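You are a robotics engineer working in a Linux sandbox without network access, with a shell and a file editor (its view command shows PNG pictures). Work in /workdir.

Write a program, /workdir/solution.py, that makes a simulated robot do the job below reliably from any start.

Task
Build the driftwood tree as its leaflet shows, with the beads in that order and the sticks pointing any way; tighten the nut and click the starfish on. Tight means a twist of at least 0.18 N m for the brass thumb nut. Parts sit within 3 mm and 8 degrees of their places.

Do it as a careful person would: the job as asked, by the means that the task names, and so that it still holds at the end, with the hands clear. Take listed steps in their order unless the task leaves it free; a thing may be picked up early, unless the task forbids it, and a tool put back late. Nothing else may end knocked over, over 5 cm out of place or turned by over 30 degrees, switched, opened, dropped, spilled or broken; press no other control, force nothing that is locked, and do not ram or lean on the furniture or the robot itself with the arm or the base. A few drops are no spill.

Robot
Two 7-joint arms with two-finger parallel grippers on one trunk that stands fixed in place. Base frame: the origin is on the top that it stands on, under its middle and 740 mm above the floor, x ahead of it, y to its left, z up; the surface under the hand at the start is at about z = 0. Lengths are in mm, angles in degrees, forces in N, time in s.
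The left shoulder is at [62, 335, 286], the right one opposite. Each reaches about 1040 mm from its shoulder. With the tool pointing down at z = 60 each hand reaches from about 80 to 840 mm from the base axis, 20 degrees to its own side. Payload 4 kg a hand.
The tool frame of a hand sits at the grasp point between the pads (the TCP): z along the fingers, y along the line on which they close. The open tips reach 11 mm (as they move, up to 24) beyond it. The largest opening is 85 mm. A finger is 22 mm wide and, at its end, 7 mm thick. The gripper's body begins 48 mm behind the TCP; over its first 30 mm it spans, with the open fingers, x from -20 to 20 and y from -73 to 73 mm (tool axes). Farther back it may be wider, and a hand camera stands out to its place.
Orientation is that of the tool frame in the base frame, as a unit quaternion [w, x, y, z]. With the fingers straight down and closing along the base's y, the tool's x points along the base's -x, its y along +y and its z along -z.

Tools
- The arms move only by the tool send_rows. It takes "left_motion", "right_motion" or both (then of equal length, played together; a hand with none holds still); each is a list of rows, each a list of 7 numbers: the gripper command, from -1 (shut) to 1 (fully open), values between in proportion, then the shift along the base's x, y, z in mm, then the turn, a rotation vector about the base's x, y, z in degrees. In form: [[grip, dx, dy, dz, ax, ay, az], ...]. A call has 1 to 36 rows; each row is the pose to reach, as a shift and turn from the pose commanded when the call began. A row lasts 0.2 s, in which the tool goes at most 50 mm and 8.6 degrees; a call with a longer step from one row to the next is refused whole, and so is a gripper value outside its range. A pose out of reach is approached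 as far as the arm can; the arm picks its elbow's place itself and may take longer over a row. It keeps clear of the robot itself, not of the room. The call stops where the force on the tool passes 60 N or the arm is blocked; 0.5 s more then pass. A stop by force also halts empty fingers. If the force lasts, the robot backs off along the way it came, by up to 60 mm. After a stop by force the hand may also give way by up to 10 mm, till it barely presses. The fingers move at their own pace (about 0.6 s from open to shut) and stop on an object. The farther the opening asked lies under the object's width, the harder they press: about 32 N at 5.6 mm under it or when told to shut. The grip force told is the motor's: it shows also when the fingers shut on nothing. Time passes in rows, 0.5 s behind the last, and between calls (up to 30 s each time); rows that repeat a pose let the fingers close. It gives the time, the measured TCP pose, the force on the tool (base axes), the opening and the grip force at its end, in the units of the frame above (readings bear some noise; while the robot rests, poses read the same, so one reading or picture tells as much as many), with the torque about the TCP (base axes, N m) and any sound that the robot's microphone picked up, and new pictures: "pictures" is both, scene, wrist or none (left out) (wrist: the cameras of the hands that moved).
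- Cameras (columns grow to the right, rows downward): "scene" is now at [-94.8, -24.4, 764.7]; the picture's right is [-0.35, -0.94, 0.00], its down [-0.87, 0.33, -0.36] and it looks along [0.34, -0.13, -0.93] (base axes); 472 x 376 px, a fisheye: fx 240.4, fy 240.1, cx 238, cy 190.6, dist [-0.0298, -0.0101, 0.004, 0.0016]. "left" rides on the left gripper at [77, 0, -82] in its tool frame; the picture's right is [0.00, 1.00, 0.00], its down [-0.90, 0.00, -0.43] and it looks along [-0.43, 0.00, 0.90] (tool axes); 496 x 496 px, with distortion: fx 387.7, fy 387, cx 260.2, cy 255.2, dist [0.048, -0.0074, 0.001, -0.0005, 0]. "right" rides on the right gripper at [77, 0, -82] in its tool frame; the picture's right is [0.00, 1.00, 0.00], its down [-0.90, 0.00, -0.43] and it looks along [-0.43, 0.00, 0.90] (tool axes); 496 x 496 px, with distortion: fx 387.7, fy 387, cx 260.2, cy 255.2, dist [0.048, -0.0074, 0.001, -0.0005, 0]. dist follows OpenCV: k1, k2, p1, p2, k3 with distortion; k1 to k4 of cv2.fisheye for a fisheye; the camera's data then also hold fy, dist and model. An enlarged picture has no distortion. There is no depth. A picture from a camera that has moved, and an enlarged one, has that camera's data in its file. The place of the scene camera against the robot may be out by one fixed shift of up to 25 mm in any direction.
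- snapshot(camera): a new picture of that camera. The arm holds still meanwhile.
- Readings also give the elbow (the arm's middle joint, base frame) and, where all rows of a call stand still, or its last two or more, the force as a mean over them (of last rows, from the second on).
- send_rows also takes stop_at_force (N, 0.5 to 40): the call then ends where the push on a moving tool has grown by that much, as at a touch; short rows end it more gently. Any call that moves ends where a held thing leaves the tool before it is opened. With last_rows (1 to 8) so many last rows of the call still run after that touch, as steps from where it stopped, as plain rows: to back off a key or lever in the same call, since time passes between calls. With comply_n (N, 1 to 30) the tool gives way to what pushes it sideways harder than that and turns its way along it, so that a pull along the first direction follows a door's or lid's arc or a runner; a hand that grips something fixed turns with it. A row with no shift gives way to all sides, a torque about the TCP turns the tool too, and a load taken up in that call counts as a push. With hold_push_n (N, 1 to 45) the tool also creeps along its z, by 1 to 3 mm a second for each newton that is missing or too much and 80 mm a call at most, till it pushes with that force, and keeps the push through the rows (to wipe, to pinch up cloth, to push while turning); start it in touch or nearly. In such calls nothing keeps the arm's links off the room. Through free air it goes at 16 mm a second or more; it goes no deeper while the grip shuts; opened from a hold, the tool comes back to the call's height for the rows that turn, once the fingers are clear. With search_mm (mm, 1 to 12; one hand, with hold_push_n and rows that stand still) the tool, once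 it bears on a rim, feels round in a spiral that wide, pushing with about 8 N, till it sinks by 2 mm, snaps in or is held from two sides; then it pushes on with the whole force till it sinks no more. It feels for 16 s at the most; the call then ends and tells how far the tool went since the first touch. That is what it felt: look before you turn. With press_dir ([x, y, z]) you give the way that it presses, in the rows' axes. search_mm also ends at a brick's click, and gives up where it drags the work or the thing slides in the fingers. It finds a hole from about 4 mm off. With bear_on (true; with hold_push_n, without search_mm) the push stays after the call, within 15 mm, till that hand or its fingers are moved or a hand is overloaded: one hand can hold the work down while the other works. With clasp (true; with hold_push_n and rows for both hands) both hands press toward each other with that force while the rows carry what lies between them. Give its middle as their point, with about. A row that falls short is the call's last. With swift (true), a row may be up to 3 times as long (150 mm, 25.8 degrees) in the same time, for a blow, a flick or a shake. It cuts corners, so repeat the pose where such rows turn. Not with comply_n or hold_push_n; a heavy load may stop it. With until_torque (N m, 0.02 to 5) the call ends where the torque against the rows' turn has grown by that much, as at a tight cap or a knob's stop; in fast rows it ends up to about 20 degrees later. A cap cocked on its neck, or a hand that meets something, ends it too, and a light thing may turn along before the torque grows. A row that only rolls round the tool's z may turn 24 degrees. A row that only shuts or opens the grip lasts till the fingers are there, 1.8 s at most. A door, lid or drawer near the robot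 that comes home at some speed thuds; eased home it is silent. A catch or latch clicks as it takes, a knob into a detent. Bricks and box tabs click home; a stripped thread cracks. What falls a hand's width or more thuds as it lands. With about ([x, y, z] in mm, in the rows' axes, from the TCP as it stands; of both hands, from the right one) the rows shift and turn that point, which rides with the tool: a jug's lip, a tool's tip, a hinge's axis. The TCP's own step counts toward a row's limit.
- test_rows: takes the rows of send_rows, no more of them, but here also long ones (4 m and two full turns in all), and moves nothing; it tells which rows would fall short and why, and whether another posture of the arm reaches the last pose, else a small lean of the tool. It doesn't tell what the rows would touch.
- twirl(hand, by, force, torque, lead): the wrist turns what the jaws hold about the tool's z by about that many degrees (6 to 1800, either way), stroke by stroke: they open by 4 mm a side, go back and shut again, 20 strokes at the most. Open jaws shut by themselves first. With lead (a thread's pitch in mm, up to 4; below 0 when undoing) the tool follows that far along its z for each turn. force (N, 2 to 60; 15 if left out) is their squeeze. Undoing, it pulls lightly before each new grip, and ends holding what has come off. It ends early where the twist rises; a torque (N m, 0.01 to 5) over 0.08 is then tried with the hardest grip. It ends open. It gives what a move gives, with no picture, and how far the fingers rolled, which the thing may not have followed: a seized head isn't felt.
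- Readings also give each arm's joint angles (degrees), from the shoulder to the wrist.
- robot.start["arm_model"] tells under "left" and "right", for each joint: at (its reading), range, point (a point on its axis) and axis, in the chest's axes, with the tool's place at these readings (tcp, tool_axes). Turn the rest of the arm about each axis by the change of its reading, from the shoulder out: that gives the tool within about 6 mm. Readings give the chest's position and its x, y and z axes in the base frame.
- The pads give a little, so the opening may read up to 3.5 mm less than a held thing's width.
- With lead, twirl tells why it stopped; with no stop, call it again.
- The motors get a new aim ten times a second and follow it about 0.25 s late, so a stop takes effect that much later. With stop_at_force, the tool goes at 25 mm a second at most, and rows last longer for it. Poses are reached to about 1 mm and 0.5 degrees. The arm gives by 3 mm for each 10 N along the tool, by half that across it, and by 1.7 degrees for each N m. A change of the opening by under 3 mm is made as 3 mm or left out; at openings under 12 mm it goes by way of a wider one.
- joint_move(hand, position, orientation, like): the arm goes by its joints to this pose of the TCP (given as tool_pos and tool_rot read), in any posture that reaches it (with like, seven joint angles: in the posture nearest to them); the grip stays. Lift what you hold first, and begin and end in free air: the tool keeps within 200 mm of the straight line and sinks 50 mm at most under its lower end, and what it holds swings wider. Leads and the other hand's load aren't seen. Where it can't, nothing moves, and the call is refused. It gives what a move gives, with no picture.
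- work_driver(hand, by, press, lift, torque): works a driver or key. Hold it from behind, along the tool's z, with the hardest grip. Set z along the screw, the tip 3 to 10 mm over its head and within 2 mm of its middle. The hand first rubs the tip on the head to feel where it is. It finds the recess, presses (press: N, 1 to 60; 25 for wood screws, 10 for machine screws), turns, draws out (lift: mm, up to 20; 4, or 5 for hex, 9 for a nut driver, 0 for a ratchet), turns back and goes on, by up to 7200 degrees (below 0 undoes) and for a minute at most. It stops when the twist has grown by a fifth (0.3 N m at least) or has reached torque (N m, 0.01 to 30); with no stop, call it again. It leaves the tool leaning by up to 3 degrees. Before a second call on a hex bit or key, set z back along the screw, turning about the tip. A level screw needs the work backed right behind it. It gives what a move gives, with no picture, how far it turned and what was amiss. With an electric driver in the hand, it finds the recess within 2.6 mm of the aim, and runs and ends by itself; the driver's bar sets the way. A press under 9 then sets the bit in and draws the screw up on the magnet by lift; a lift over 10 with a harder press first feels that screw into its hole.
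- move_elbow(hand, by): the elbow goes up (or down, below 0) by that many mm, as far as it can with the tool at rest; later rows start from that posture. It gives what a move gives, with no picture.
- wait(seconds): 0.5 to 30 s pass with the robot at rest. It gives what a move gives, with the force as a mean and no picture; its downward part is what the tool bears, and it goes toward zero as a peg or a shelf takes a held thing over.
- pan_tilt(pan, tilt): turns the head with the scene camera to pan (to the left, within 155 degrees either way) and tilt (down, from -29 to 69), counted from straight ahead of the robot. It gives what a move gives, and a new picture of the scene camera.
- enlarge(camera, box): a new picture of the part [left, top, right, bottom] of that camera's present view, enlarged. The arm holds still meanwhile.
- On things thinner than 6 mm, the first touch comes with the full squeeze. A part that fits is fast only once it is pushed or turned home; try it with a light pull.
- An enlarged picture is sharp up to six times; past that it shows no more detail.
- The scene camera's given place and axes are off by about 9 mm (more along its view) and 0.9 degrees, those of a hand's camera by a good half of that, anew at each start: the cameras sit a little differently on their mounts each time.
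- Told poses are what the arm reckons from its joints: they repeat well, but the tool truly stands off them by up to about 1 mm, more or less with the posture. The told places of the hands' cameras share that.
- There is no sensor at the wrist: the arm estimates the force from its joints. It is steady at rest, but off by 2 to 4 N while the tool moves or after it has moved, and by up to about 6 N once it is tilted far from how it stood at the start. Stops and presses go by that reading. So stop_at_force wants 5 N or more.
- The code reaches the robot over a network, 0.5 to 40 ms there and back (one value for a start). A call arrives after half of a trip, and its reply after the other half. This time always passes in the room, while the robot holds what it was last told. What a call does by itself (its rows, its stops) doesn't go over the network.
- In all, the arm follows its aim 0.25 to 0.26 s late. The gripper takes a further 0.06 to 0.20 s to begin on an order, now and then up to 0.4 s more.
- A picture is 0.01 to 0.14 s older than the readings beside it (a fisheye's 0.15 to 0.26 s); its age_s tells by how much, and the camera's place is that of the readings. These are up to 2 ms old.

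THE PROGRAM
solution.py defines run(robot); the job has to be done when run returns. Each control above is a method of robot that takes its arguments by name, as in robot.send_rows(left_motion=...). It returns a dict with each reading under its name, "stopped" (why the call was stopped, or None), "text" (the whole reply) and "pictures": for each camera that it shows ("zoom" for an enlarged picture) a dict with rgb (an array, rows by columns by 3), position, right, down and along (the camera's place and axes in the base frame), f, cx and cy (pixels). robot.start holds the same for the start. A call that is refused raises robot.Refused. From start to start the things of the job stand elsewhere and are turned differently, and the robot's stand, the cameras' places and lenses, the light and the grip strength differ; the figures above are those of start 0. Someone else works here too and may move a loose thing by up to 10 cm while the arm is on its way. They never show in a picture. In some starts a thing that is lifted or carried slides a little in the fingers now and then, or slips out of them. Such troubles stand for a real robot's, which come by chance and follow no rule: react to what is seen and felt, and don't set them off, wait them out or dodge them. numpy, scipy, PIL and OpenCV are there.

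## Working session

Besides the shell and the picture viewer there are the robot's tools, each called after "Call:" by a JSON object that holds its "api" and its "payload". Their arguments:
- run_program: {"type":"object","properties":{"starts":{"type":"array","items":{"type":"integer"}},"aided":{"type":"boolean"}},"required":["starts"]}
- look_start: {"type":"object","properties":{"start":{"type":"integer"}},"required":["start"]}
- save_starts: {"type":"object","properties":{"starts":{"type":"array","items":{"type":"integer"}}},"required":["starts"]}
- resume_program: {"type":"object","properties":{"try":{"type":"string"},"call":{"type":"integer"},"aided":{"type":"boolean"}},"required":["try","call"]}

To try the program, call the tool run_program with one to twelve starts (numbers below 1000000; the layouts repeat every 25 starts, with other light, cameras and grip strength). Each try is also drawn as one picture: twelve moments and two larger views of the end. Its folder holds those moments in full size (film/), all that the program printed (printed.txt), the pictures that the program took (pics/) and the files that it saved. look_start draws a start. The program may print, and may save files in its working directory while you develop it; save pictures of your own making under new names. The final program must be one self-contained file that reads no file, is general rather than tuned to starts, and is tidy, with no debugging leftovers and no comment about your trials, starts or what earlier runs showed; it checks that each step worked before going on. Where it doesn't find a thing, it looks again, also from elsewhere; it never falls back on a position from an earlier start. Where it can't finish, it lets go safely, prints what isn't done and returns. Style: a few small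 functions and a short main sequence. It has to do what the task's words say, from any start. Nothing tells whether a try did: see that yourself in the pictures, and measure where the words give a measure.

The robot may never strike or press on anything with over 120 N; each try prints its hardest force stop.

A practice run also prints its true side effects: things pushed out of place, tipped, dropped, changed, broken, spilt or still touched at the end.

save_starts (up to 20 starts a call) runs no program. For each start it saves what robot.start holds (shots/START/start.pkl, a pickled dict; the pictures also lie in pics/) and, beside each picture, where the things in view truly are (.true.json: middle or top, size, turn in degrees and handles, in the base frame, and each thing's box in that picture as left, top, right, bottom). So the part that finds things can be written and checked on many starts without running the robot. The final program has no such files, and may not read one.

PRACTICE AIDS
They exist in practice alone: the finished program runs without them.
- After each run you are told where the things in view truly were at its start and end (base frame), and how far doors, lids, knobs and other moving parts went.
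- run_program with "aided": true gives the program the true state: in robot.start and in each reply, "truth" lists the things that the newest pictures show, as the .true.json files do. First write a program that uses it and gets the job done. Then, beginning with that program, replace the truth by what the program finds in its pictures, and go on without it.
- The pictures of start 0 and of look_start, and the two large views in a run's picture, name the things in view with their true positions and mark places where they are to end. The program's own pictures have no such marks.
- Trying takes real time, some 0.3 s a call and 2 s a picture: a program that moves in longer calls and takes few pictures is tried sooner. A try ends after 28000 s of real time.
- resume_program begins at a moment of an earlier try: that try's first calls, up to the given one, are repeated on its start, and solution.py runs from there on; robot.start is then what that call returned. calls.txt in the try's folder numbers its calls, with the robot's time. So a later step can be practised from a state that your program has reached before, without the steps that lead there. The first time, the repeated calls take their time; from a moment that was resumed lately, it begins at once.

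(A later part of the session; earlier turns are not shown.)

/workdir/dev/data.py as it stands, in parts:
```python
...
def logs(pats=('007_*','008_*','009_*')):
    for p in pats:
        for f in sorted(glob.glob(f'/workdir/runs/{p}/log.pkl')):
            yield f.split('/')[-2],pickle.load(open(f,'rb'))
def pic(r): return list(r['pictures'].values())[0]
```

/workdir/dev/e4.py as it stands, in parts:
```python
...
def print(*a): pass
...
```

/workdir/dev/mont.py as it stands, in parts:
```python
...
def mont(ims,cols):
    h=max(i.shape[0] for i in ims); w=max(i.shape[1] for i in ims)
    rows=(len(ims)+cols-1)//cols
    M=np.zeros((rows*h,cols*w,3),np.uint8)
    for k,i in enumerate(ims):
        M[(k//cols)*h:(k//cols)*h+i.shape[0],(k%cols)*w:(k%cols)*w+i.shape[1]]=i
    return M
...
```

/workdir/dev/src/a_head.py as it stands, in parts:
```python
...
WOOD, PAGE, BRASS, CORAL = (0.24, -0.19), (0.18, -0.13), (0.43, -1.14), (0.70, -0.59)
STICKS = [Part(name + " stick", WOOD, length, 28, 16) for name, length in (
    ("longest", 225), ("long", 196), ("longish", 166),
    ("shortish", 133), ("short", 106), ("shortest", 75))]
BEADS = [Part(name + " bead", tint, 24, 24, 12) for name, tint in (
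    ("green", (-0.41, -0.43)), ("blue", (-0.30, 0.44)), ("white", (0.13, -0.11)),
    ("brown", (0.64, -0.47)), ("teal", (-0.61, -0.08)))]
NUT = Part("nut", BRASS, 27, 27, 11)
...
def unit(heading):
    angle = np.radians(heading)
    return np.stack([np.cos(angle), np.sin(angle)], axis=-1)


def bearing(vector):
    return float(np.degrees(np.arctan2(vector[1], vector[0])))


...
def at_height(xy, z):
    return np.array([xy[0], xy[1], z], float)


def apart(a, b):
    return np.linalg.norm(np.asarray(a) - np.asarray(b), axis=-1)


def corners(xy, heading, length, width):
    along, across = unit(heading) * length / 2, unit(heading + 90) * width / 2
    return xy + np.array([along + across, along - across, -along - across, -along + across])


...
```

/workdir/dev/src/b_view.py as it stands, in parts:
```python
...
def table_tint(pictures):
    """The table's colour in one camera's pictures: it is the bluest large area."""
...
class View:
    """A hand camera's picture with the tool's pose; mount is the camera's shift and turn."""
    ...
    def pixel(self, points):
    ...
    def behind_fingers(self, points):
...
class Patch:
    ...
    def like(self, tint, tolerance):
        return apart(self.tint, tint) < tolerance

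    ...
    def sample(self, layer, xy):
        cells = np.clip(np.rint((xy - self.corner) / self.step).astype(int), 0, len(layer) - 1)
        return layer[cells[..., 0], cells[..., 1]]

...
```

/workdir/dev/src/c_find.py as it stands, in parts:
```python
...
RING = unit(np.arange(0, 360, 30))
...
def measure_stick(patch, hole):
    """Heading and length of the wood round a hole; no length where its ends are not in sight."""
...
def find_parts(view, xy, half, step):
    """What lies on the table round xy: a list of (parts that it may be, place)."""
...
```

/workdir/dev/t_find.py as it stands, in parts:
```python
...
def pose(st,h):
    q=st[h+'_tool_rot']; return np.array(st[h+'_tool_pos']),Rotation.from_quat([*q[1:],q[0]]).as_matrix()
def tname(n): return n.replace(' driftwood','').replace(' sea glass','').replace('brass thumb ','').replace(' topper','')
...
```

```bash
cd /workdir && ls dev dev/src runs | head -120 && cat dev/src/a_head.py dev/src/b_view.py
```

```text
dev:
base.py
col.py
data.py
e1.py
e2.py
e3.py
e4.py
m.png
m2.png
m_a.png
m_b.png
m_c.png
m_d.png
mont.py
pm.py
src
t_find.py
tab.py
v2.py

dev/src:
a_head.py
b_view.py
c_find.py

runs:
002_start1
004_start0
005_start0
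006_start0
007_start1
008_start100
008_start102
008_start103
008_start104
008_start105
008_start106
008_start107
008_start108
008_start109
008_start110
008_start111
008_start112
009_start113
009_start114
009_start115
009_start116
009_start117
009_start118
009_start119
009_start120
009_start121
009_start122
009_start123
009_start124
"""Builds the driftwood tree: sticks and beads down the rod, the nut tight, the starfish on top.

Lengths are in mm, angles in degrees, places in the base frame. A heading is the level direction
in which the hand camera stands off the fingers; a tilt leans the fingers that way.
"""
from collections import namedtuple

import cv2
import numpy as np
from scipy import ndimage
from scipy.optimize import least_squares
from scipy.spatial.transform import Rotation

# The kit. A tint is [log(red / green), log(blue / green)], less that of the table top.
Part = namedtuple("Part", "name tint length width height")
WOOD, PAGE, BRASS, CORAL = (0.24, -0.19), (0.18, -0.13), (0.43, -1.14), (0.70, -0.59)
STICKS = [Part(name + " stick", WOOD, length, 28, 16) for name, length in (
    ("longest", 225), ("long", 196), ("longish", 166),
    ("shortish", 133), ("short", 106), ("shortest", 75))]
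BEADS = [Part(name + " bead", tint, 24, 24, 12) for name, tint in (
    ("green", (-0.41, -0.43)), ("blue", (-0.30, 0.44)), ("white", (0.13, -0.11)),
    ("brown", (0.64, -0.47)), ("teal", (-0.61, -0.08)))]
NUT = Part("nut", BRASS, 27, 27, 11)
STAR = Part("starfish", CORAL, 70, 53, 24)
FOOT_SIDE, FOOT_TOP, COLLAR_TOP, ROD_TOP, ROD_RADIUS = 125, 28, 44, 227, 3
LEAFLET_WIDTH, LEAFLET_DEPTH, LEAFLET_TOP = 420, 193, 265

UP = np.array([0.0, 0.0, 1.0])
Place = namedtuple("Place", "xy heading")


class Setback(Exception):
    """A step did not work out; it may when tried again."""


# ---------------------------------------------------------------- geometry

def turn(axis, angle):
    return Rotation.from_euler(axis, angle, degrees=True).as_matrix()


def attitude(heading, tilt):
    """The tool's axes at a heading and a tilt from straight down."""
    return turn("z", heading) @ turn("y", -tilt) @ np.diag([1.0, -1.0, -1.0])


def unit(heading):
    angle = np.radians(heading)
    return np.stack([np.cos(angle), np.sin(angle)], axis=-1)


def bearing(vector):
    return float(np.degrees(np.arctan2(vector[1], vector[0])))


def wrap(angle, period=360):
    return (angle + period / 2) % period - period / 2


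def at_height(xy, z):
    return np.array([xy[0], xy[1], z], float)


def apart(a, b):
    return np.linalg.norm(np.asarray(a) - np.asarray(b), axis=-1)


def corners(xy, heading, length, width):
    along, across = unit(heading) * length / 2, unit(heading + 90) * width / 2
    return xy + np.array([along + across, along - across, -along - across, -along + across])


def finger_reach(opening):
    """How far the finger tips stand out beyond the TCP."""
    return np.sqrt(57 ** 2 - (opening / 2 - 6) ** 2) - 33


# ---------------------------------------------------------------- pictures

def log_colours(rgb):
    """Per pixel: log(red / green), log(blue / green) and log brightness."""
    logs = np.log(cv2.GaussianBlur(rgb.astype(np.float32), (0, 0), 0.6) + 4)
    return np.dstack([logs[..., 0] - logs[..., 1], logs[..., 2] - logs[..., 1], logs.mean(axis=2)])


def table_tint(pictures):
    """The table's colour in one camera's pictures: it is the bluest large area."""
    tints = np.concatenate([log_colours(p["rgb"])[::4, ::4, :2].reshape(-1, 2) for p in pictures])
    blueness = tints[:, 1] - tints[:, 0]
    tint = np.median(tints[blueness > np.percentile(blueness, 80)], axis=0)
    for _ in range(3):
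        tint = np.median(tints[apart(tints, tint) < 0.07], axis=0)
    return tint


class View:
    """A hand camera's picture with the tool's pose; mount is the camera's shift and turn."""

    def __init__(self, picture, pose, opening, tint=(0, 0), mount=np.zeros(6)):
        self.picture, self.pose, self.opening = picture, pose, opening
        self.adjust(tint, mount)

    def adjust(self, tint, mount):
        told = np.column_stack([self.picture[k] for k in ("right", "down", "along")])
        self.origin = self.picture["position"] + told @ mount[:3]
        self.axes = told @ Rotation.from_rotvec(mount[3:], degrees=True).as_matrix()
        self.tint = np.float32([*tint, 0])
        return self

    def pixel(self, points):
        camera, local = self.picture, (points - self.origin) @ self.axes
        depth = np.maximum(local[..., 2], 1)
        x, y = np.clip(local[..., 0] / depth, -1.2, 1.2), np.clip(local[..., 1] / depth, -1.2, 1.2)
        k1, k2, p1, p2 = camera.get("dist", np.zeros(4))[:4]
        r2 = x * x + y * y
        gain = 1 + k1 * r2 + k2 * r2 * r2 + 2 * p1 * y + 2 * p2 * x
        return np.stack([camera["cx"] + camera["f"] * (x * gain + p2 * r2),
                         camera["cy"] + camera.get("fy", camera["f"]) * (y * gain + p1 * r2)], axis=-1)

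    def slide(self, point, z):
        """The point at height z on the line of sight through the given one."""
        return self.origin + (point - self.origin) * (z - self.origin[2]) / (point[2] - self.origin[2])

    def behind_fingers(self, points):
        position, axes = self.pose
        eye, rays = (self.origin - position) @ axes, (points - self.origin) @ axes
        hidden = False
        for face in (12, -12):
            hit = eye + rays * ((face - eye[0]) / np.minimum(rays[..., :1], -1e-3))
            hidden |= (hit[..., 2] < finger_reach(self.opening) + 4) & (abs(hit[..., 1]) > self.opening / 2 - 2)
        return hidden

    def colours(self, points):
        """Tint and brightness at a grid of points; NaN where the picture does not reach."""
        pixels = self.pixel(points).astype(np.float32)
        return cv2.remap(log_colours(self.picture["rgb"]) - self.tint, pixels, None, cv2.INTER_LINEAR,
                         borderValue=(np.nan,) * 3)


class Patch:
    """What a view shows of a level square, as if from straight above; rows run along x."""

    def __init__(self, view, centre, half, step, fingers=False):
        ticks = np.arange(-half, half + step / 2, step)
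        self.view, self.step, self.z = view, step, centre[2]
        self.corner = centre[:2] + ticks[0]
        points = np.stack(np.meshgrid(ticks, ticks, [0], indexing="ij"), axis=-1)[:, :, 0] + centre
        colours = view.colours(points)
        self.seen = np.isfinite(colours[..., 0]) & (fingers | ~view.behind_fingers(points))
        colours[~self.seen] = np.nan
        self.tint, self.light = colours[..., :2], colours[..., 2]

    def like(self, tint, tolerance):
        return apart(self.tint, tint) < tolerance

    def xy(self, cell):
        return self.corner + self.step * np.asarray(cell, float)

    def sample(self, layer, xy):
        cells = np.clip(np.rint((xy - self.corner) / self.step).astype(int), 0, len(layer) - 1)
        return layer[cells[..., 0], cells[..., 1]]

    def smooth(self, layer, sigma):
        return cv2.GaussianBlur(np.float32(layer), (0, 0), sigma / self.step)

    def offsets(self, half):
        """The level offsets of the cells of a template."""
        count = int(half / self.step)
        return np.moveaxis(np.mgrid[-count:count + 1, -count:count + 1], 0, -1) * self.step

    def peak(self, score):
        """Where a score is highest, to a fraction of a cell, and its value there."""
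        row, column = np.unravel_index(np.argmax(score[1:-1, 1:-1]), np.subtract(score.shape, 2))
        near = score[row:row + 3, column:column + 3]
        nudge = [(a - c) / min(2 * (a - 2 * b + c), -1e-9) for a, b, c in (near[:, 1], near[1])]
        return self.xy(np.array([row, column]) + 1 + np.clip(nudge, -1, 1)), float(near[1, 1])


def template_score(layer, inside, outside):
    """At each cell: the layer's mean under one mask less its mean under the other."""
    kernel = inside / inside.sum() - outside / outside.sum()
    return cv2.filter2D(np.float32(layer), -1, np.float32(kernel), borderType=cv2.BORDER_REPLICATE)
```

```bash
cd /workdir && cat dev/src/c_find.py dev/base.py dev/t_find.py dev/data.py dev/e4.py
```

```text
# ---------------------------------------------------------------- finding the parts

RING = unit(np.arange(0, 360, 30))


def dark_spots(patch):
    """Middles of spots of a hole's size that are darker than nearly all their rim."""
    light = patch.smooth(np.nan_to_num(patch.light), 1.2)
    rim = np.sort([ndimage.shift(light, -7.5 * way / patch.step, order=0) for way in RING], axis=0)
    contrast = np.where(patch.smooth(patch.seen, 2) > 0.98, rim[2] - light, 0)
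    peaks = (contrast > 0.3) & (contrast == ndimage.maximum_filter(contrast, int(9 / patch.step)))
    for cell in np.argwhere(peaks):
        around = patch.xy(cell) + patch.offsets(5.5)
        shade = patch.sample(light, around)
        weight = np.clip((shade.min() + np.median(shade[0])) / 2 - shade, 0, 0.15) + 1e-9
        yield (around * weight[..., None]).sum(axis=(0, 1)) / weight.sum()


def measure_stick(patch, hole):
    """Heading and length of the wood round a hole; no length where its ends are not in sight."""
    wood, steps = patch.like(WOOD, 0.14), np.arange(8, 130.0)
    headings = np.arange(0, 360, 3)
    rays = hole + unit(headings)[:, None] * steps[:, None]
    on_wood = ndimage.binary_closing(patch.sample(wood, rays), np.ones((1, 4)), border_value=1)
    runs = np.cumprod(on_wood, axis=1).sum(axis=1)
    spans = runs + np.roll(runs, len(runs) // 2) + 2 * steps[0]
    best = int(np.argmax(ndimage.gaussian_filter1d(spans.astype(float), 1, mode="wrap")))
    body = np.vstack([ray[:run] for ray, run in zip(rays, runs)]) - hole
    body = body[abs(body @ unit(headings[best] + 90)) < 20]
    if spans[best] < 55 or not 20 < spans[(best + len(runs) // 4) % len(runs)] < 42:
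        return None
    heading = bearing(np.linalg.eigh(body.T @ body)[1][:, 1])
    ends = hole + np.outer([1, -1], unit(heading)) * (spans[best] / 2 + 8)
    even = abs(2 * (runs[best] + steps[0]) - spans[best]) < 16
    return heading, spans[best] if even and patch.sample(patch.seen, ends).all() else None


def name_part(patch, hole):
    """The parts that a hole may belong to, and the heading."""
    rim, beyond = patch.sample(patch.tint, hole + 7.5 * RING), patch.sample(patch.tint, hole + 19 * RING)
    tint, table = np.nanmedian(rim, axis=0), (apart(beyond, (0, 0)) < 0.12).sum()
    if (apart(rim, tint) < 0.2).sum() < 9 or table < 3:
        return [], 0
    stick = measure_stick(patch, hole) if apart(tint, WOOD) < 0.08 else None
    if stick:
        return [s for s in STICKS if stick[1] is None or abs(s.length - stick[1]) < 13], stick[0]
    part = min(BEADS + [NUT], key=lambda p: apart(p.tint, tint))
    sure = apart(part.tint, tint) < 0.05 + 0.17 * np.hypot(*part.tint)
    return [part] if sure and (apart(beyond, tint) < 0.07).sum() <= 3 else [], 0


def find_star(patch):
    """The starfish's middle and the heading from there to its socket, if it is in sight."""
    labels, count = ndimage.label(ndimage.binary_fill_holes(patch.like(CORAL, 0.3)))
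    brass = patch.xy(np.argwhere(patch.tint[..., 1] - 0.6 * patch.tint[..., 0] < -0.95)) if count else []
    for label in 1 + np.flatnonzero(abs(np.bincount(labels.ravel())[1:] * patch.step ** 2 - 1000) < 350):
        cells = patch.xy(np.argwhere(labels == label))
        middle = cells.mean(axis=0)
        spokes, socket = (cells - middle) @ [1, 1j], brass[abs(apart(brass, middle) - 28) < 12]
        arms = (spokes ** 5 / np.maximum(abs(spokes), 1) ** 3).sum() / (abs(spokes) ** 2).sum()
        if abs(arms) > 0.2 and len(socket) * patch.step ** 2 > 40:
            rough = bearing(np.median(socket, axis=0) - middle)
            return middle, rough + wrap(np.degrees(np.angle(arms)) / 5 + 180 - rough, 72)
    return None


def find_parts(view, xy, half, step):
    """What lies on the table round xy: a list of (parts that it may be, place)."""
    patch, finds = Patch(view, at_height(xy, 12), half, step), []
    for hole in dark_spots(patch):
        parts, heading = name_part(patch, hole)
        if parts:
            finds.append((parts, Place(view.slide(at_height(hole, patch.z), parts[0].height - 1)[:2], heading)))
    star = find_star(patch)
    return finds + ([([STAR], Place(*star))] if star else [])


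def find_rod_tip(view, xy, half):
    """The middle of the rod's top near xy, or None: the round end of a brass bar of its width."""
    patch = Patch(view, at_height(xy, ROD_TOP - 1), half, 0.15 if half < 25 else 0.4)
    brassy = np.nan_to_num(np.clip((-patch.tint[..., 1] - 0.3) / 0.3, 0, 1))
    tail = view.slide(at_height(xy, ROD_TOP - 13), patch.z)[:2] - xy
    offsets = patch.offsets(12)
    along = offsets @ tail / (tail @ tail)
    off_axis = apart(offsets, np.clip(along, 0, 1)[..., None] * tail)
    edge, ahead = np.clip((ROD_RADIUS - off_axis) / patch.step + 0.5, 0, 1), along < 1
    rough, score = patch.peak(template_score(brassy, edge * ahead, (1 - edge) * ahead * (off_axis < 5)))
    return rough if score > 0.5 else None

import numpy as np, cv2, pickle
from scipy.spatial.transform import Rotation as Rot
def rz(a): return Rot.from_euler('z',a,degrees=True).as_matrix()
def ry(a): return Rot.from_euler('y',a,degrees=True).as_matrix()
def ori(head,tilt=0):
    return rz(head)@ry(-tilt)@np.diag([1.,-1.,-1.])
SH={'left':np.array([62,335,286.]),'right':np.array([62,-335,286.])}
SG={'left':np.array([-1,1,1,1,1,1,1.]),'right':np.array([1,1,-1,1,-1,1,-1.])}
L1,L2,L3=421.,314.,310.
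def wrap(a): return (np.asarray(a)+180)%360-180
def ik(h,p,R,sw=0):
    S=SH[h]; W=p-L3*R[:,2]; d=np.linalg.norm(W-S); u=(W-S)/d
    a=(L1**2-L2**2+d*d)/(2*d); r=np.sqrt(max(L1**2-a*a,1))
    v=np.array([0,0,1.])-u[2]*u; v/=np.linalg.norm(v)
    v=v*np.cos(np.radians(sw))+np.cross(u,v)*np.sin(np.radians(sw))
    E=S+a*u+r*v; up=(E-S)/L1; fo=(W-E)/np.linalg.norm(W-E); n=np.cross(up,fo); n/=np.linalg.norm(n)
    A=np.c_[np.cross(n,up),n,up]; Bm=np.c_[np.cross(n,fo),n,fo]
    q1=Rot.from_matrix(A).as_euler('ZYZ',degrees=True)
    if abs(q1[2])>90: q1=np.array([wrap(q1[0]+180),-q1[1],wrap(q1[2]+180)])
    q5=Rot.from_matrix(Bm.T@R@rz(180)).as_euler('ZYZ',degrees=True)
    return SG[h]*np.r_[q1,np.degrees(np.arccos(up@fo)),q5],E
def swivel(h,p,R,E):
    S=SH[h]; W=p-L3*R[:,2]; u=(W-S)/np.linalg.norm(W-S); v=np.array([0,0,1.])-u[2]*u; v/=np.linalg.norm(v)
    return np.degrees(np.arctan2((E-S)@np.cross(u,v),(E-S)@v))
def quat(R):
    q=Rot.from_matrix(R).as_quat(); return [float(x) for x in (q[3],q[0],q[1],q[2])]
def gw(w): return float(np.clip(w/42.5-1,-1,1))
class B:
    def __init__(s,robot):
        s.r=robot; s.last=robot.start; s.g={h:(-1 if robot.start[h+'_grasp_force']>5 else gw(robot.start[h+'_gripper_width'])) for h in('left','right')}; s.n=0; s.log=[]
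    def pose(s,h):
        q=s.last[h+'_tool_rot']
        return np.array(s.last[h+'_tool_pos']),Rot.from_quat([q[1],q[2],q[3],q[0]]).as_matrix()
    def move(s,h,p,R=None,g=None,step=40,turn=8,**k):
        p0,R0=s.pose(h)
        if R is None: R=R0
        if g is not None: s.g[h]=g
        d=np.array(p,float)-p0; w=Rot.from_matrix(R@R0.T).as_rotvec(degrees=True)
        n=int(max(1,np.ceil(np.linalg.norm(d)/step),np.ceil(np.linalg.norm(w)/turn)))
        done=0
        while done<n:
            m=min(36,n-done)
            rows=[[float(s.g[h]),*map(float,d*(i+1)/n),*map(float,w*(i+1)/n)] for i in range(m)]
            s.last=s.r.send_rows(**{h+'_motion':rows},**k); done+=m
            if s.last['stopped']: print('STOPPED',s.last['stopped']); break
        p1,R1=s.pose(h)
        s.say(h,'mv err %s %.2f'%(np.round(p1-p,1),np.degrees(Rot.from_matrix(R1@R.T).magnitude())))
        return s.last
    def rows(s,h,rows,**k):
        s.last=s.r.send_rows(**{h+'_motion':[[float(x) for x in r] for r in rows]},**k); s.say(h,'rows'); s.extra(); return s.last
    def extra(s):
        for l in s.last['text'].split('\n'):
            if not l.startswith(('left_','right_','time','chest','head')): print('   |',l)
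    def jm(s,h,p,R,sw=0):
        q,E=ik(h,np.array(p,float),R,sw)
        s.last=s.r.joint_move(hand=h,position=[float(x) for x in p],orientation=quat(R),like=[float(x) for x in q])
        print('like',np.round(q)); s.say(h,'jm')
    def grip(s,h,g):
        s.g[h]=g
        s.last=s.r.send_rows(**{h+'_motion':[[float(g),0,0,0,0,0,0]]}); s.say(h,'grip'); return s.last
    def say(s,h,tag=''):
        l=s.last; p,R=s.pose(h)
        print(tag,'t',l['time'],l[h+'_tool_pos'],'F',l[h+'_wrist_force'],'T',l[h+'_ft_torque'],'w',l[h+'_gripper_width'],l[h+'_grasp_force'],np.round(l[h+'_joint angles']).astype(int),'sw %.0f'%swivel(h,p,R,np.array(l[h+'_elbow'])),l['stopped'] or '',l.get('sound',''))
    def snap(s,c,tag=''):
        r=s.r.snapshot(camera=c); s.log.append((tag,r,s.last)); return r
    def zoom(s,c,box,tag=''):
        r=s.r.enlarge(camera=c,box=box); s.log.append((tag,r,s.last)); return r
    def save(s):
        pickle.dump(s.log,open('log.pkl','wb'))
def truth(r,name):
    t=r['truth']; t=t['things'] if isinstance(t,dict) else t
    for x in t:
        if x['name'].startswith(name): return x
import sys,glob; sys.path.insert(0,'/workdir/dev')
from data import *
exec(''.join(open(f).read() for f in sorted(glob.glob('/workdir/dev/src/[abc]_*.py'))))
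def pose(st,h):
    q=st[h+'_tool_rot']; return np.array(st[h+'_tool_pos']),Rotation.from_quat([*q[1:],q[0]]).as_matrix()
def tname(n): return n.replace(' driftwood','').replace(' sea glass','').replace('brass thumb ','').replace(' topper','')
if __name__=='__main__':
  import time
  for name,L in logs():
    T={tname(k):v for k,v in L[-1][1].items()}
    got={};bad=[];t0=time.time()
    for h in('left','right'):
        S=[(r,st) for t,r,st in L if t=='survey' and h in r['pictures']]
        tint=table_tint([pic(r) for r,_ in S])
        for r,st in S:
            v=View(pic(r),pose(st,h),85,tint)
            for parts,pl in find_parts(v,v.origin[:2],400,1.25):
                if len(parts)>1: 
                    if min(apart(pl.xy,T[p.name]['centre'][:2]) for p in parts)>20: bad.append(('stick?',pl.xy.round()))
                    continue
                n=parts[0].name; e=apart(pl.xy,T[n]['centre'][:2]) if n in T else 999
                if e>22: bad.append((n,pl.xy.round()))
                else: got.setdefault(n,[]).append((e,wrap(pl.heading-T[n]['yaw']-(90 if n=='starfish' else 0),360 if n=='starfish' else 180) if 'st' in n else 0))
    miss=[p.name for p in STICKS+BEADS+[NUT,STAR] if p.name not in got]
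    print(name,'miss',miss,'bad',bad,'min n',min(len(v) for v in got.values()),'emax %.1f'%max(e for k,v in got.items() for e,_ in v if k!='starfish'),'yaw %.1f'%max(abs(a) for k,v in got.items() for _,a in v if k!='starfish'),'star',np.round([a for _,a in got.get('starfish',[])]),'%.1fs'%(time.time()-t0))
import pickle,glob,numpy as np
def logs(pats=('007_*','008_*','009_*')):
    for p in pats:
        for f in sorted(glob.glob(f'/workdir/runs/{p}/log.pkl')):
            yield f.split('/')[-2],pickle.load(open(f,'rb'))
def pic(r): return list(r['pictures'].values())[0]
def proj(p,X):
    d=np.asarray(X)-p['position']; z=d@p['along']
    return np.array([p['cx']+p['f']*(d@p['right'])/z,p['cy']+p['f']*(d@p['down'])/z])
def print(*a): pass
def run(robot):
    b=B(robot); UP=np.array([0,0,1.])
    for h,s in (('left',1),('right',-1)):
        p,R=b.pose(h); b.move(h,[p[0],p[1],400])
    T={}
    for h,s in (('left',1),('right',-1)):
        b.jm(h,[330,s*400,470],ori(0,25.5))
    for h,s in (('left',1),('right',-1)):
        for x,y in ((440,280),(440,70),(200,120),(240,330)):
            b.move(h,[x,s*y,450],ori(-s*20,25.5)); r=b.snap(h,'survey')
            for t in r['truth']: T[t['name']+(str(t['centre']) if 'palm' in t['name'] else '')]=t
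        b.move(h,[330,s*400,470])
    tip=np.array(T['stone foot']['centre'][:2]+[227.])
    for h,s in (('left',1),('right',-1)):
        d=tip-SH[h]; h0=np.degrees(np.arctan2(d[1],d[0]))
        first=True
        for dh,tilt,up in ((0,10,150),(-70,0,45),(-70,30,45),(0,0,45),(70,30,45),(70,0,45)):
            R=ori(h0+dh,tilt); p=tip+UP*up-rz(h0+dh)@[15,0,0]
            if first: b.jm(h,p,R); first=False
            else: b.move(h,p,R)
            r=b.snap(h,'cal'); u=proj(r['pictures'][h],tip); k=45
            b.zoom(h,[int(u[0]-k),int(u[1]-k),int(u[0]+k),int(u[1]+k)],'calz')
        b.move(h,p+UP*150)
        b.jm(h,[330,s*400,470],ori(0,25.5))
    b.log.append(('truth',T,None))
    b.save()
```

```bash
cd /workdir && cat dev/pm.py dev/mont.py; ls runs/008_start102 runs/008_start102/pics | head -60; python3 - <<'E'
import sys; sys.path.insert(0,'dev')
from data import *
from mont import mont
import cv2
L=dict(logs(('008_start102',)))['008_start102']
ims=[pic(r)['rgb'] for t,r,st in L if t=='survey']
m=np.vstack([np.hstack(ims[:4]),np.hstack(ims[4:])])
cv2.imwrite('dev/m.png',cv2.resize(m,None,fx=.75,fy=.75,interpolation=cv2.INTER_AREA)[...,::-1])
for k,v in L[-1][1].items(): print(k,v['centre'],v.get('size'),v.get('yaw'))
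E
```

```text
import cv2,glob,sys
sys.path.insert(0,'/workdir/dev')
from mont import mont
d=sys.argv[1]; f=sorted(glob.glob(f'/workdir/runs/{d}*/pics/*.png'))
f=[x for x in f if '/000_' not in x]
sl=slice(*[int(x) if x else None for x in sys.argv[2].split(':')]) if len(sys.argv)>2 else slice(None)
sz=int(sys.argv[3]) if len(sys.argv)>3 else 372
ims=[]
for x in f[sl]:
    im=cv2.imread(x); s=sz/max(im.shape); im=cv2.resize(im,None,fx=s,fy=s,interpolation=cv2.INTER_AREA)
    cv2.putText(im,x.split('/')[-1][:-4],(3,15),0,0.5,(0,255,255),1); ims.append(im)
print(len(f)); cv2.imwrite('/workdir/dev/m.png',mont(ims,min(len(ims),1900//sz)))
import pickle,numpy as np,cv2,sys
def mont(ims,cols):
    h=max(i.shape[0] for i in ims); w=max(i.shape[1] for i in ims)
    rows=(len(ims)+cols-1)//cols
    M=np.zeros((rows*h,cols*w,3),np.uint8)
    for k,i in enumerate(ims):
        M[(k//cols)*h:(k//cols)*h+i.shape[0],(k%cols)*w:(k%cols)*w+i.shape[1]]=i
    return M
if __name__=='__main__':
  for name,cam,ss in [('a','scene',range(0,12)),('b','scene',range(12,24)),('c','left',range(0,12)),('d','right',range(0,12))]:
    ims=[]
    for s in ss:
        d=pickle.load(open(f'shots/{s}/start.pkl','rb'))
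        im=d['pictures'][cam]['rgb'][:,:,::-1].copy()
        cv2.putText(im,str(s),(5,25),0,0.9,(0,255,255),2)
        ims.append(im)
    cv2.imwrite(f'dev/m_{name}.png',mont(ims,4))
runs/008_start102:
calls.txt
film
film.png
log.pkl
pics
printed.txt
solution.py

runs/008_start102/pics:
000_left.json
000_left.png
000_right.json
000_right.png
000_scene.json
000_scene.png
008_left.json
008_left.png
010_left.json
010_left.png
013_left.json
013_left.png
015_left.json
015_left.png
019_right.json
019_right.png
021_right.json
021_right.png
023_right.json
023_right.png
026_right.json
026_right.png
029_left.json
029_left.png
030_zoom.json
030_zoom.png
033_left.json
033_left.png
034_zoom.json
034_zoom.png
036_left.json
036_left.png
037_zoom.json
037_zoom.png
039_left.json
039_left.png
040_zoom.json
040_zoom.png
043_left.json
043_left.png
044_zoom.json
044_zoom.png
046_left.json
046_left.png
047_zoom.json
047_zoom.png
052_right.json
052_right.png
053_zoom.json
053_zoom.png
stone foot [315.0, -27.0, 114.0] [125.0, 125.0, 227.0] -49.0
longest driftwood stick [508.0, 240.0, 8.0] [225.0, 28.0, 16.0] 163.0
long driftwood stick [294.0, -342.0, 8.0] [196.0, 28.0, 16.0] 102.0
longish driftwood stick [277.0, 289.0, 8.0] [166.0, 30.0, 16.0] -4.0
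white sea glass bead [472.0, -298.0, 6.0] [24.0, 24.0, 12.0] -178.0
shortish driftwood stick [142.0, -27.0, 8.0] [133.0, 29.0, 16.0] -88.0
brown sea glass bead [558.0, -348.0, 6.0] [24.0, 24.0, 12.0] 103.0
short driftwood stick [468.0, 98.0, 8.0] [106.0, 28.0, 16.0] -73.0
teal sea glass bead [400.0, -341.0, 6.0] [24.0, 24.0, 12.0] -145.0
shortest driftwood stick [159.0, 151.0, 8.0] [75.0, 29.0, 16.0] -64.0
brass thumb nut [330.0, 145.0, 6.0] [27.0, 27.0, 11.0] 64.0
starfish topper [427.0, -230.0, 8.0] [53.0, 24.0, 62.0] -120.0
driftwood tree leaflet [631.0, -63.0, 133.0] [420.0, 193.0, 265.0] -90.0
blue sea glass bead [175.0, -179.0, 6.0] [24.0, 24.0, 12.0] -27.0
palm trunk[260.0, 435.0, 37.0] [260.0, 435.0, 37.0] [22.0, 22.0, 73.0] -90.0
green sea glass bead [152.0, -332.0, 6.0] [24.0, 24.0, 12.0] -167.0
```

View /workdir/dev/m.png

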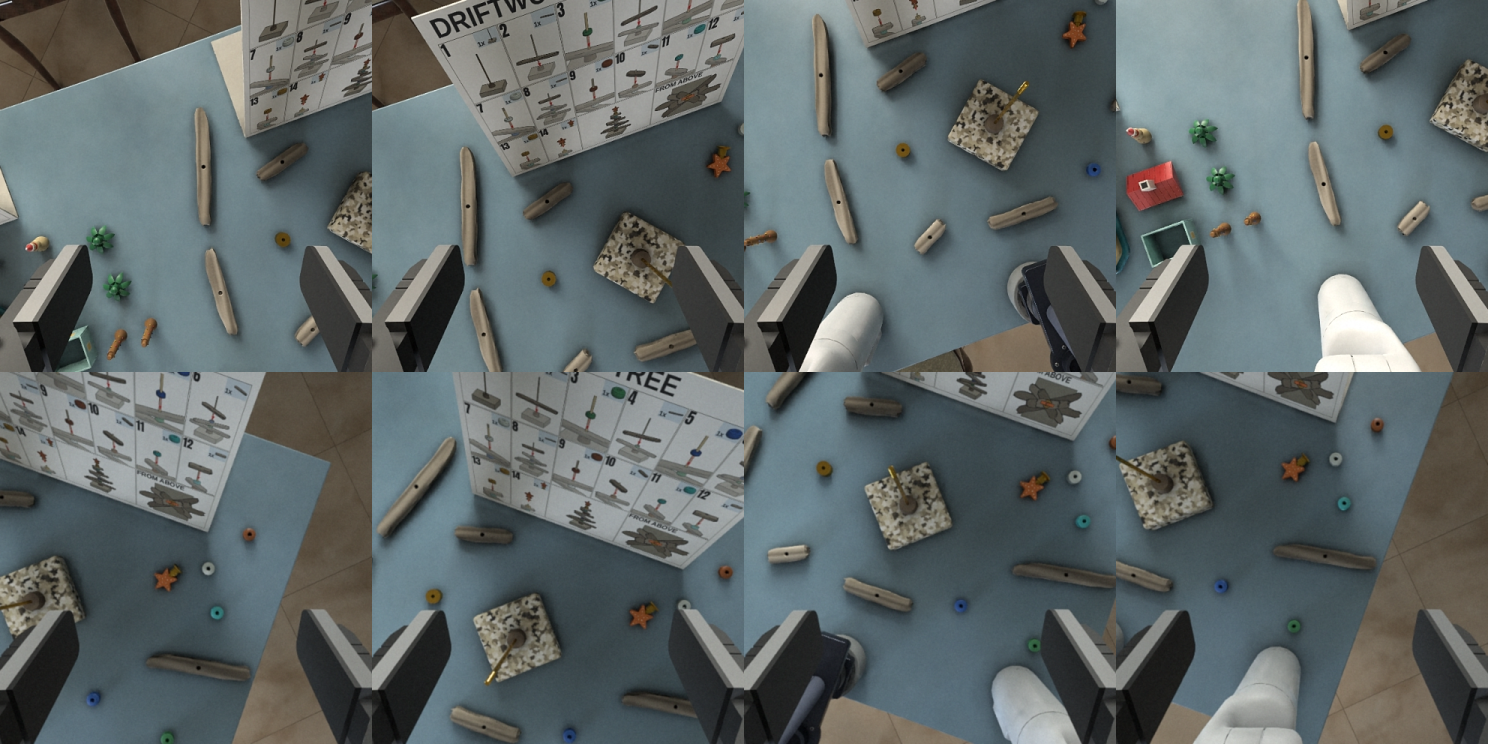

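```bash
cd /workdir && python3 - <<'E'
import re
s=open('dev/src/c_find.py').read()
old=s[s.index('def measure_stick'):s.index('def find_star')]
new='''def measure_stick(patch, hole):
    """Heading and length of the wood round a hole; no length where its ends are not in sight."""
    headings, steps = np.arange(0, 360, 3), np.arange(8, 130.0)
    rays = hole + unit(headings)[:, None] * steps[:, None]
    wood = ndimage.binary_closing(patch.sample(patch.like(WOOD, 0.14), rays), np.ones((1, 4)), border_value=1)
    runs = np.cumprod(wood, axis=1).sum(axis=1)
    spans = runs + np.roll(runs, len(runs) // 2) + 2 * steps[0]
    best = int(np.argmax(ndimage.gaussian_filter1d(spans.astype(float), 1, mode="wrap")))
    if spans[best] < 55 or not 20 < spans[(best + len(runs) // 4) % len(runs)] < 42:
        return None
    body = np.vstack([ray[:run] for ray, run in zip(rays, runs)]) - hole
    body = body[abs(body @ unit(headings[best] + 90)) < 20]
    heading = bearing(np.linalg.eigh(body.T @ body)[1][:, 1])
    flanks = np.vstack([corners(hole, heading, length, 50) for length in (10, 30, 50)])
    if (apart(patch.sample(patch.tint, flanks), TABLE) > 0.14).sum() > 3:
        return None
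    ends = hole + np.outer([1, -1], unit(heading)) * (spans[best] / 2 + 8)
    even = abs(2 * (runs[best] + steps[0]) - spans[best]) < 16
    return heading, spans[best] if even and patch.sample(patch.seen, ends).all() else None


def name_part(patch, hole):
    """The parts that a hole may belong to, and the heading."""
    rim, beyond = hole + 7.5 * RING, hole + 23 * RING
    tint = np.nanmedian(patch.sample(patch.tint, rim), axis=0)
    if (apart(patch.sample(patch.tint, rim), tint) < 0.08 + 0.15 * np.hypot(*tint)).sum() < 10:
        return [], 0
    stick = measure_stick(patch, hole) if apart(tint, WOOD) < 0.08 else None
    if stick:
        return [s for s in STICKS if stick[1] is None or abs(s.length - stick[1]) < 13], stick[0]
    part = min(BEADS + [NUT], key=lambda p: apart(p.tint, tint))
    alone = (apart(patch.sample(patch.tint, beyond), TABLE) > 0.14).sum() <= 2
    shine = np.nanmedian(patch.sample(patch.light, rim)) - np.nanmedian(patch.sample(patch.light, beyond))
    sure = apart(part.tint, tint) < 0.05 + 0.17 * np.hypot(*part.tint) and (np.hypot(*tint) > 0.3 or shine > 0.25)
    return [part] if sure and alone else [], 0


'''
open('dev/src/c_find.py','w').write(s.replace(old,new))
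s=open('dev/src/a_head.py').read()
s=s.replace("WOOD, PAGE, BRASS, CORAL = (0.24, -0.19), (0.18, -0.13), (0.43, -1.14), (0.70, -0.59)","TABLE, WOOD, STONE, BRASS, CORAL = (0, 0), (0.24, -0.19), (0.22, -0.20), (0.43, -1.14), (0.70, -0.59)")
open('dev/src/a_head.py','w').write(s)
s=open('dev/t_find.py').read()
s=s.replace("'bad',bad,","'bad',len(bad),[(n,*map(int,p)) for n,p in bad[:3]],").replace("""'star',np.round([a for _,a in got.get('starfish',[])]),'%.1fs'%(time.time()-t0))""",")")
open('dev/t_find.py','w').write(s)
E
python3 -W ignore dev/t_find.py
```

```text
007_start1 miss [] bad 1 [('stick?', 523, -13)] min n 1 emax 15.0 yaw 3.7
008_start100 miss [] bad 3 [('stick?', 337, -6), ('stick?', 257, -5), ('stick?', 302, 9)] min n 2 emax 8.1 yaw 4.2
008_start102 miss [] bad 2 [('stick?', 378, -27), ('stick?', 243, -16)] min n 2 emax 9.6 yaw 3.2
008_start103 miss [] bad 0 [] min n 1 emax 9.6 yaw 2.3
008_start104 miss [] bad 1 [('stick?', 309, 11)] min n 2 emax 12.4 yaw 3.4
008_start105 miss [] bad 3 [('stick?', 293, 6), ('stick?', -67, 208), ('stick?', 299, 3)] min n 2 emax 13.7 yaw 5.0
008_start106 miss [] bad 1 [('stick?', 381, -58)] min n 2 emax 12.4 yaw 4.6
008_start107 miss [] bad 2 [('stick?', -71, 206), ('stick?', -61, 193)] min n 2 emax 12.7 yaw 3.2
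008_start108 miss [] bad 4 [('stick?', 318, -28), ('stick?', 349, -38), ('stick?', 350, -34)] min n 2 emax 15.6 yaw 3.0
008_start109 miss [] bad 4 [('stick?', 382, -37), ('stick?', -69, 212), ('stick?', -58, 215)] min n 2 emax 13.5 yaw 2.9
008_start111 miss [] bad 1 [('stick?', 236, -7)] min n 2 emax 14.3 yaw 3.2
009_start113 miss [] bad 2 [('stick?', 350, -20), ('stick?', 364, -24)] min n 1 emax 20.5 yaw 2.4
009_start114 miss [] bad 1 [('stick?', 237, 48)] min n 1 emax 7.0 yaw 3.6
009_start115 miss [] bad 4 [('short stick', 388, -24), ('stick?', 327, -32), ('stick?', -64, 180)] min n 2 emax 8.9 yaw 3.9
009_start116 miss [] bad 2 [('white bead', 234, -229), ('stick?', 144, -223)] min n 1 emax 8.0 yaw 3.5
009_start118 miss [] bad 2 [('stick?', -61, 205), ('stick?', 474, -8)] min n 1 emax 10.0 yaw 5.8
009_start119 miss [] bad 4 [('stick?', 316, 3), ('stick?', 316, 7), ('stick?', 295, 8)] min n 1 emax 9.3 yaw 4.0
009_start120 miss [] bad 1 [('stick?', -69, 204)] min n 3 emax 13.1 yaw 3.4
009_start121 miss [] bad 1 [('stick?', 387, -36)] min n 1 emax 11.3 yaw 4.2
009_start122 miss [] bad 2 [('stick?', 336, -32), ('stick?', 321, -42)] min n 1 emax 8.8 yaw 2.6
009_start123 miss [] bad 1 [('stick?', 221, 160)] min n 2 emax 6.1 yaw 3.8
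009_start124 miss [] bad 0 [] min n 2 emax 14.9 yaw 5.2
```

```bash
cd /workdir && python3 - <<'E'
s=open('dev/src/c_find.py').read()
s=s.replace("""    flanks = np.vstack([corners(hole, heading, length, 50) for length in (10, 30, 50)])
    if (apart(patch.sample(patch.tint, flanks), TABLE) > 0.14).sum() > 3:
        return None
""","""    flanks = np.vstack([corners(hole, heading, length, 50) for length in (10, 30, 50)])
    spine = hole + np.outer(np.r_[-28:-7, 8:29], unit(heading))
    speckled = np.nanstd(patch.sample(patch.light, spine)) > 0.22
    if speckled or (apart(patch.sample(patch.tint, flanks), TABLE) > 0.14).sum() > 3:
        return None
""")
open('dev/src/c_find.py','w').write(s)
E
cat > dev/t_find2.py <<'E'
from t_find import *
from mont import mont
from multiprocessing import Pool
def one(a):
    name,L=a
    T={tname(k):v for k,v in L[-1][1].items()}
    out=[];tot=0
    for h in('left','right'):
        S=[(r,st) for t,r,st in L if t=='survey' and h in r['pictures']]
        tint=table_tint([pic(r) for r,_ in S])
        for r,st in S:
            v=View(pic(r),pose(st,h),85,tint)
            F=find_parts(v,v.origin[:2],400,1.25)
            def crop(xy,lab):
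                u=v.pixel(at_height(xy,12)); im=cv2.getRectSubPix(pic(r)['rgb'],(70,70),(float(u[0]),float(u[1])))
                im=cv2.resize(im,None,fx=2,fy=2,interpolation=cv2.INTER_CUBIC)[...,::-1].copy()
                cv2.putText(im,lab,(2,12),0,0.4,(0,255,255),1); cv2.putText(im,name[-3:],(2,135),0,0.4,(0,255,255),1); return im
            for parts,pl in F:
                if min(apart(pl.xy,T[p.name]['centre'][:2]) for p in parts)>25: out.append(('FP',crop(pl.xy,'FP '+(parts[0].name if len(parts)==1 else '?'))))
            for p in STICKS+BEADS+[NUT,STAR]:
                t=T[p.name]; c=np.array(t['centre'][:2]); 
                pts=np.c_[corners(c,t['yaw'],p.length+30,p.width+30),[10]*4]
                u=v.pixel(pts)
                if (u>3).all() and (u<492).all() and not v.behind_fingers(pts).any():
                    tot+=1
                    if not any(parts==[p] and apart(pl.xy,c)<25 for parts,pl in F): out.append(('FN',crop(c,p.name)))
    return out,tot
if __name__=='__main__':
    R=Pool(8).map(one,list(logs()))
    O=[o for r,_ in R for o in r]
    print('visible',sum(t for _,t in R),'FN',sum(k=='FN' for k,_ in O),'FP',sum(k=='FP' for k,_ in O))
    O.sort(key=lambda o:o[0],reverse=True)
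    cv2.imwrite('/workdir/dev/m.png',mont([i for _,i in O][:78],13))
E
nproc; cd dev && time python3 -W ignore t_find2.py
```

```text
2
visible 1001 FN 16 FP 13
real	0m35.608s
user	1m6.445s
sys	0m2.324s
```

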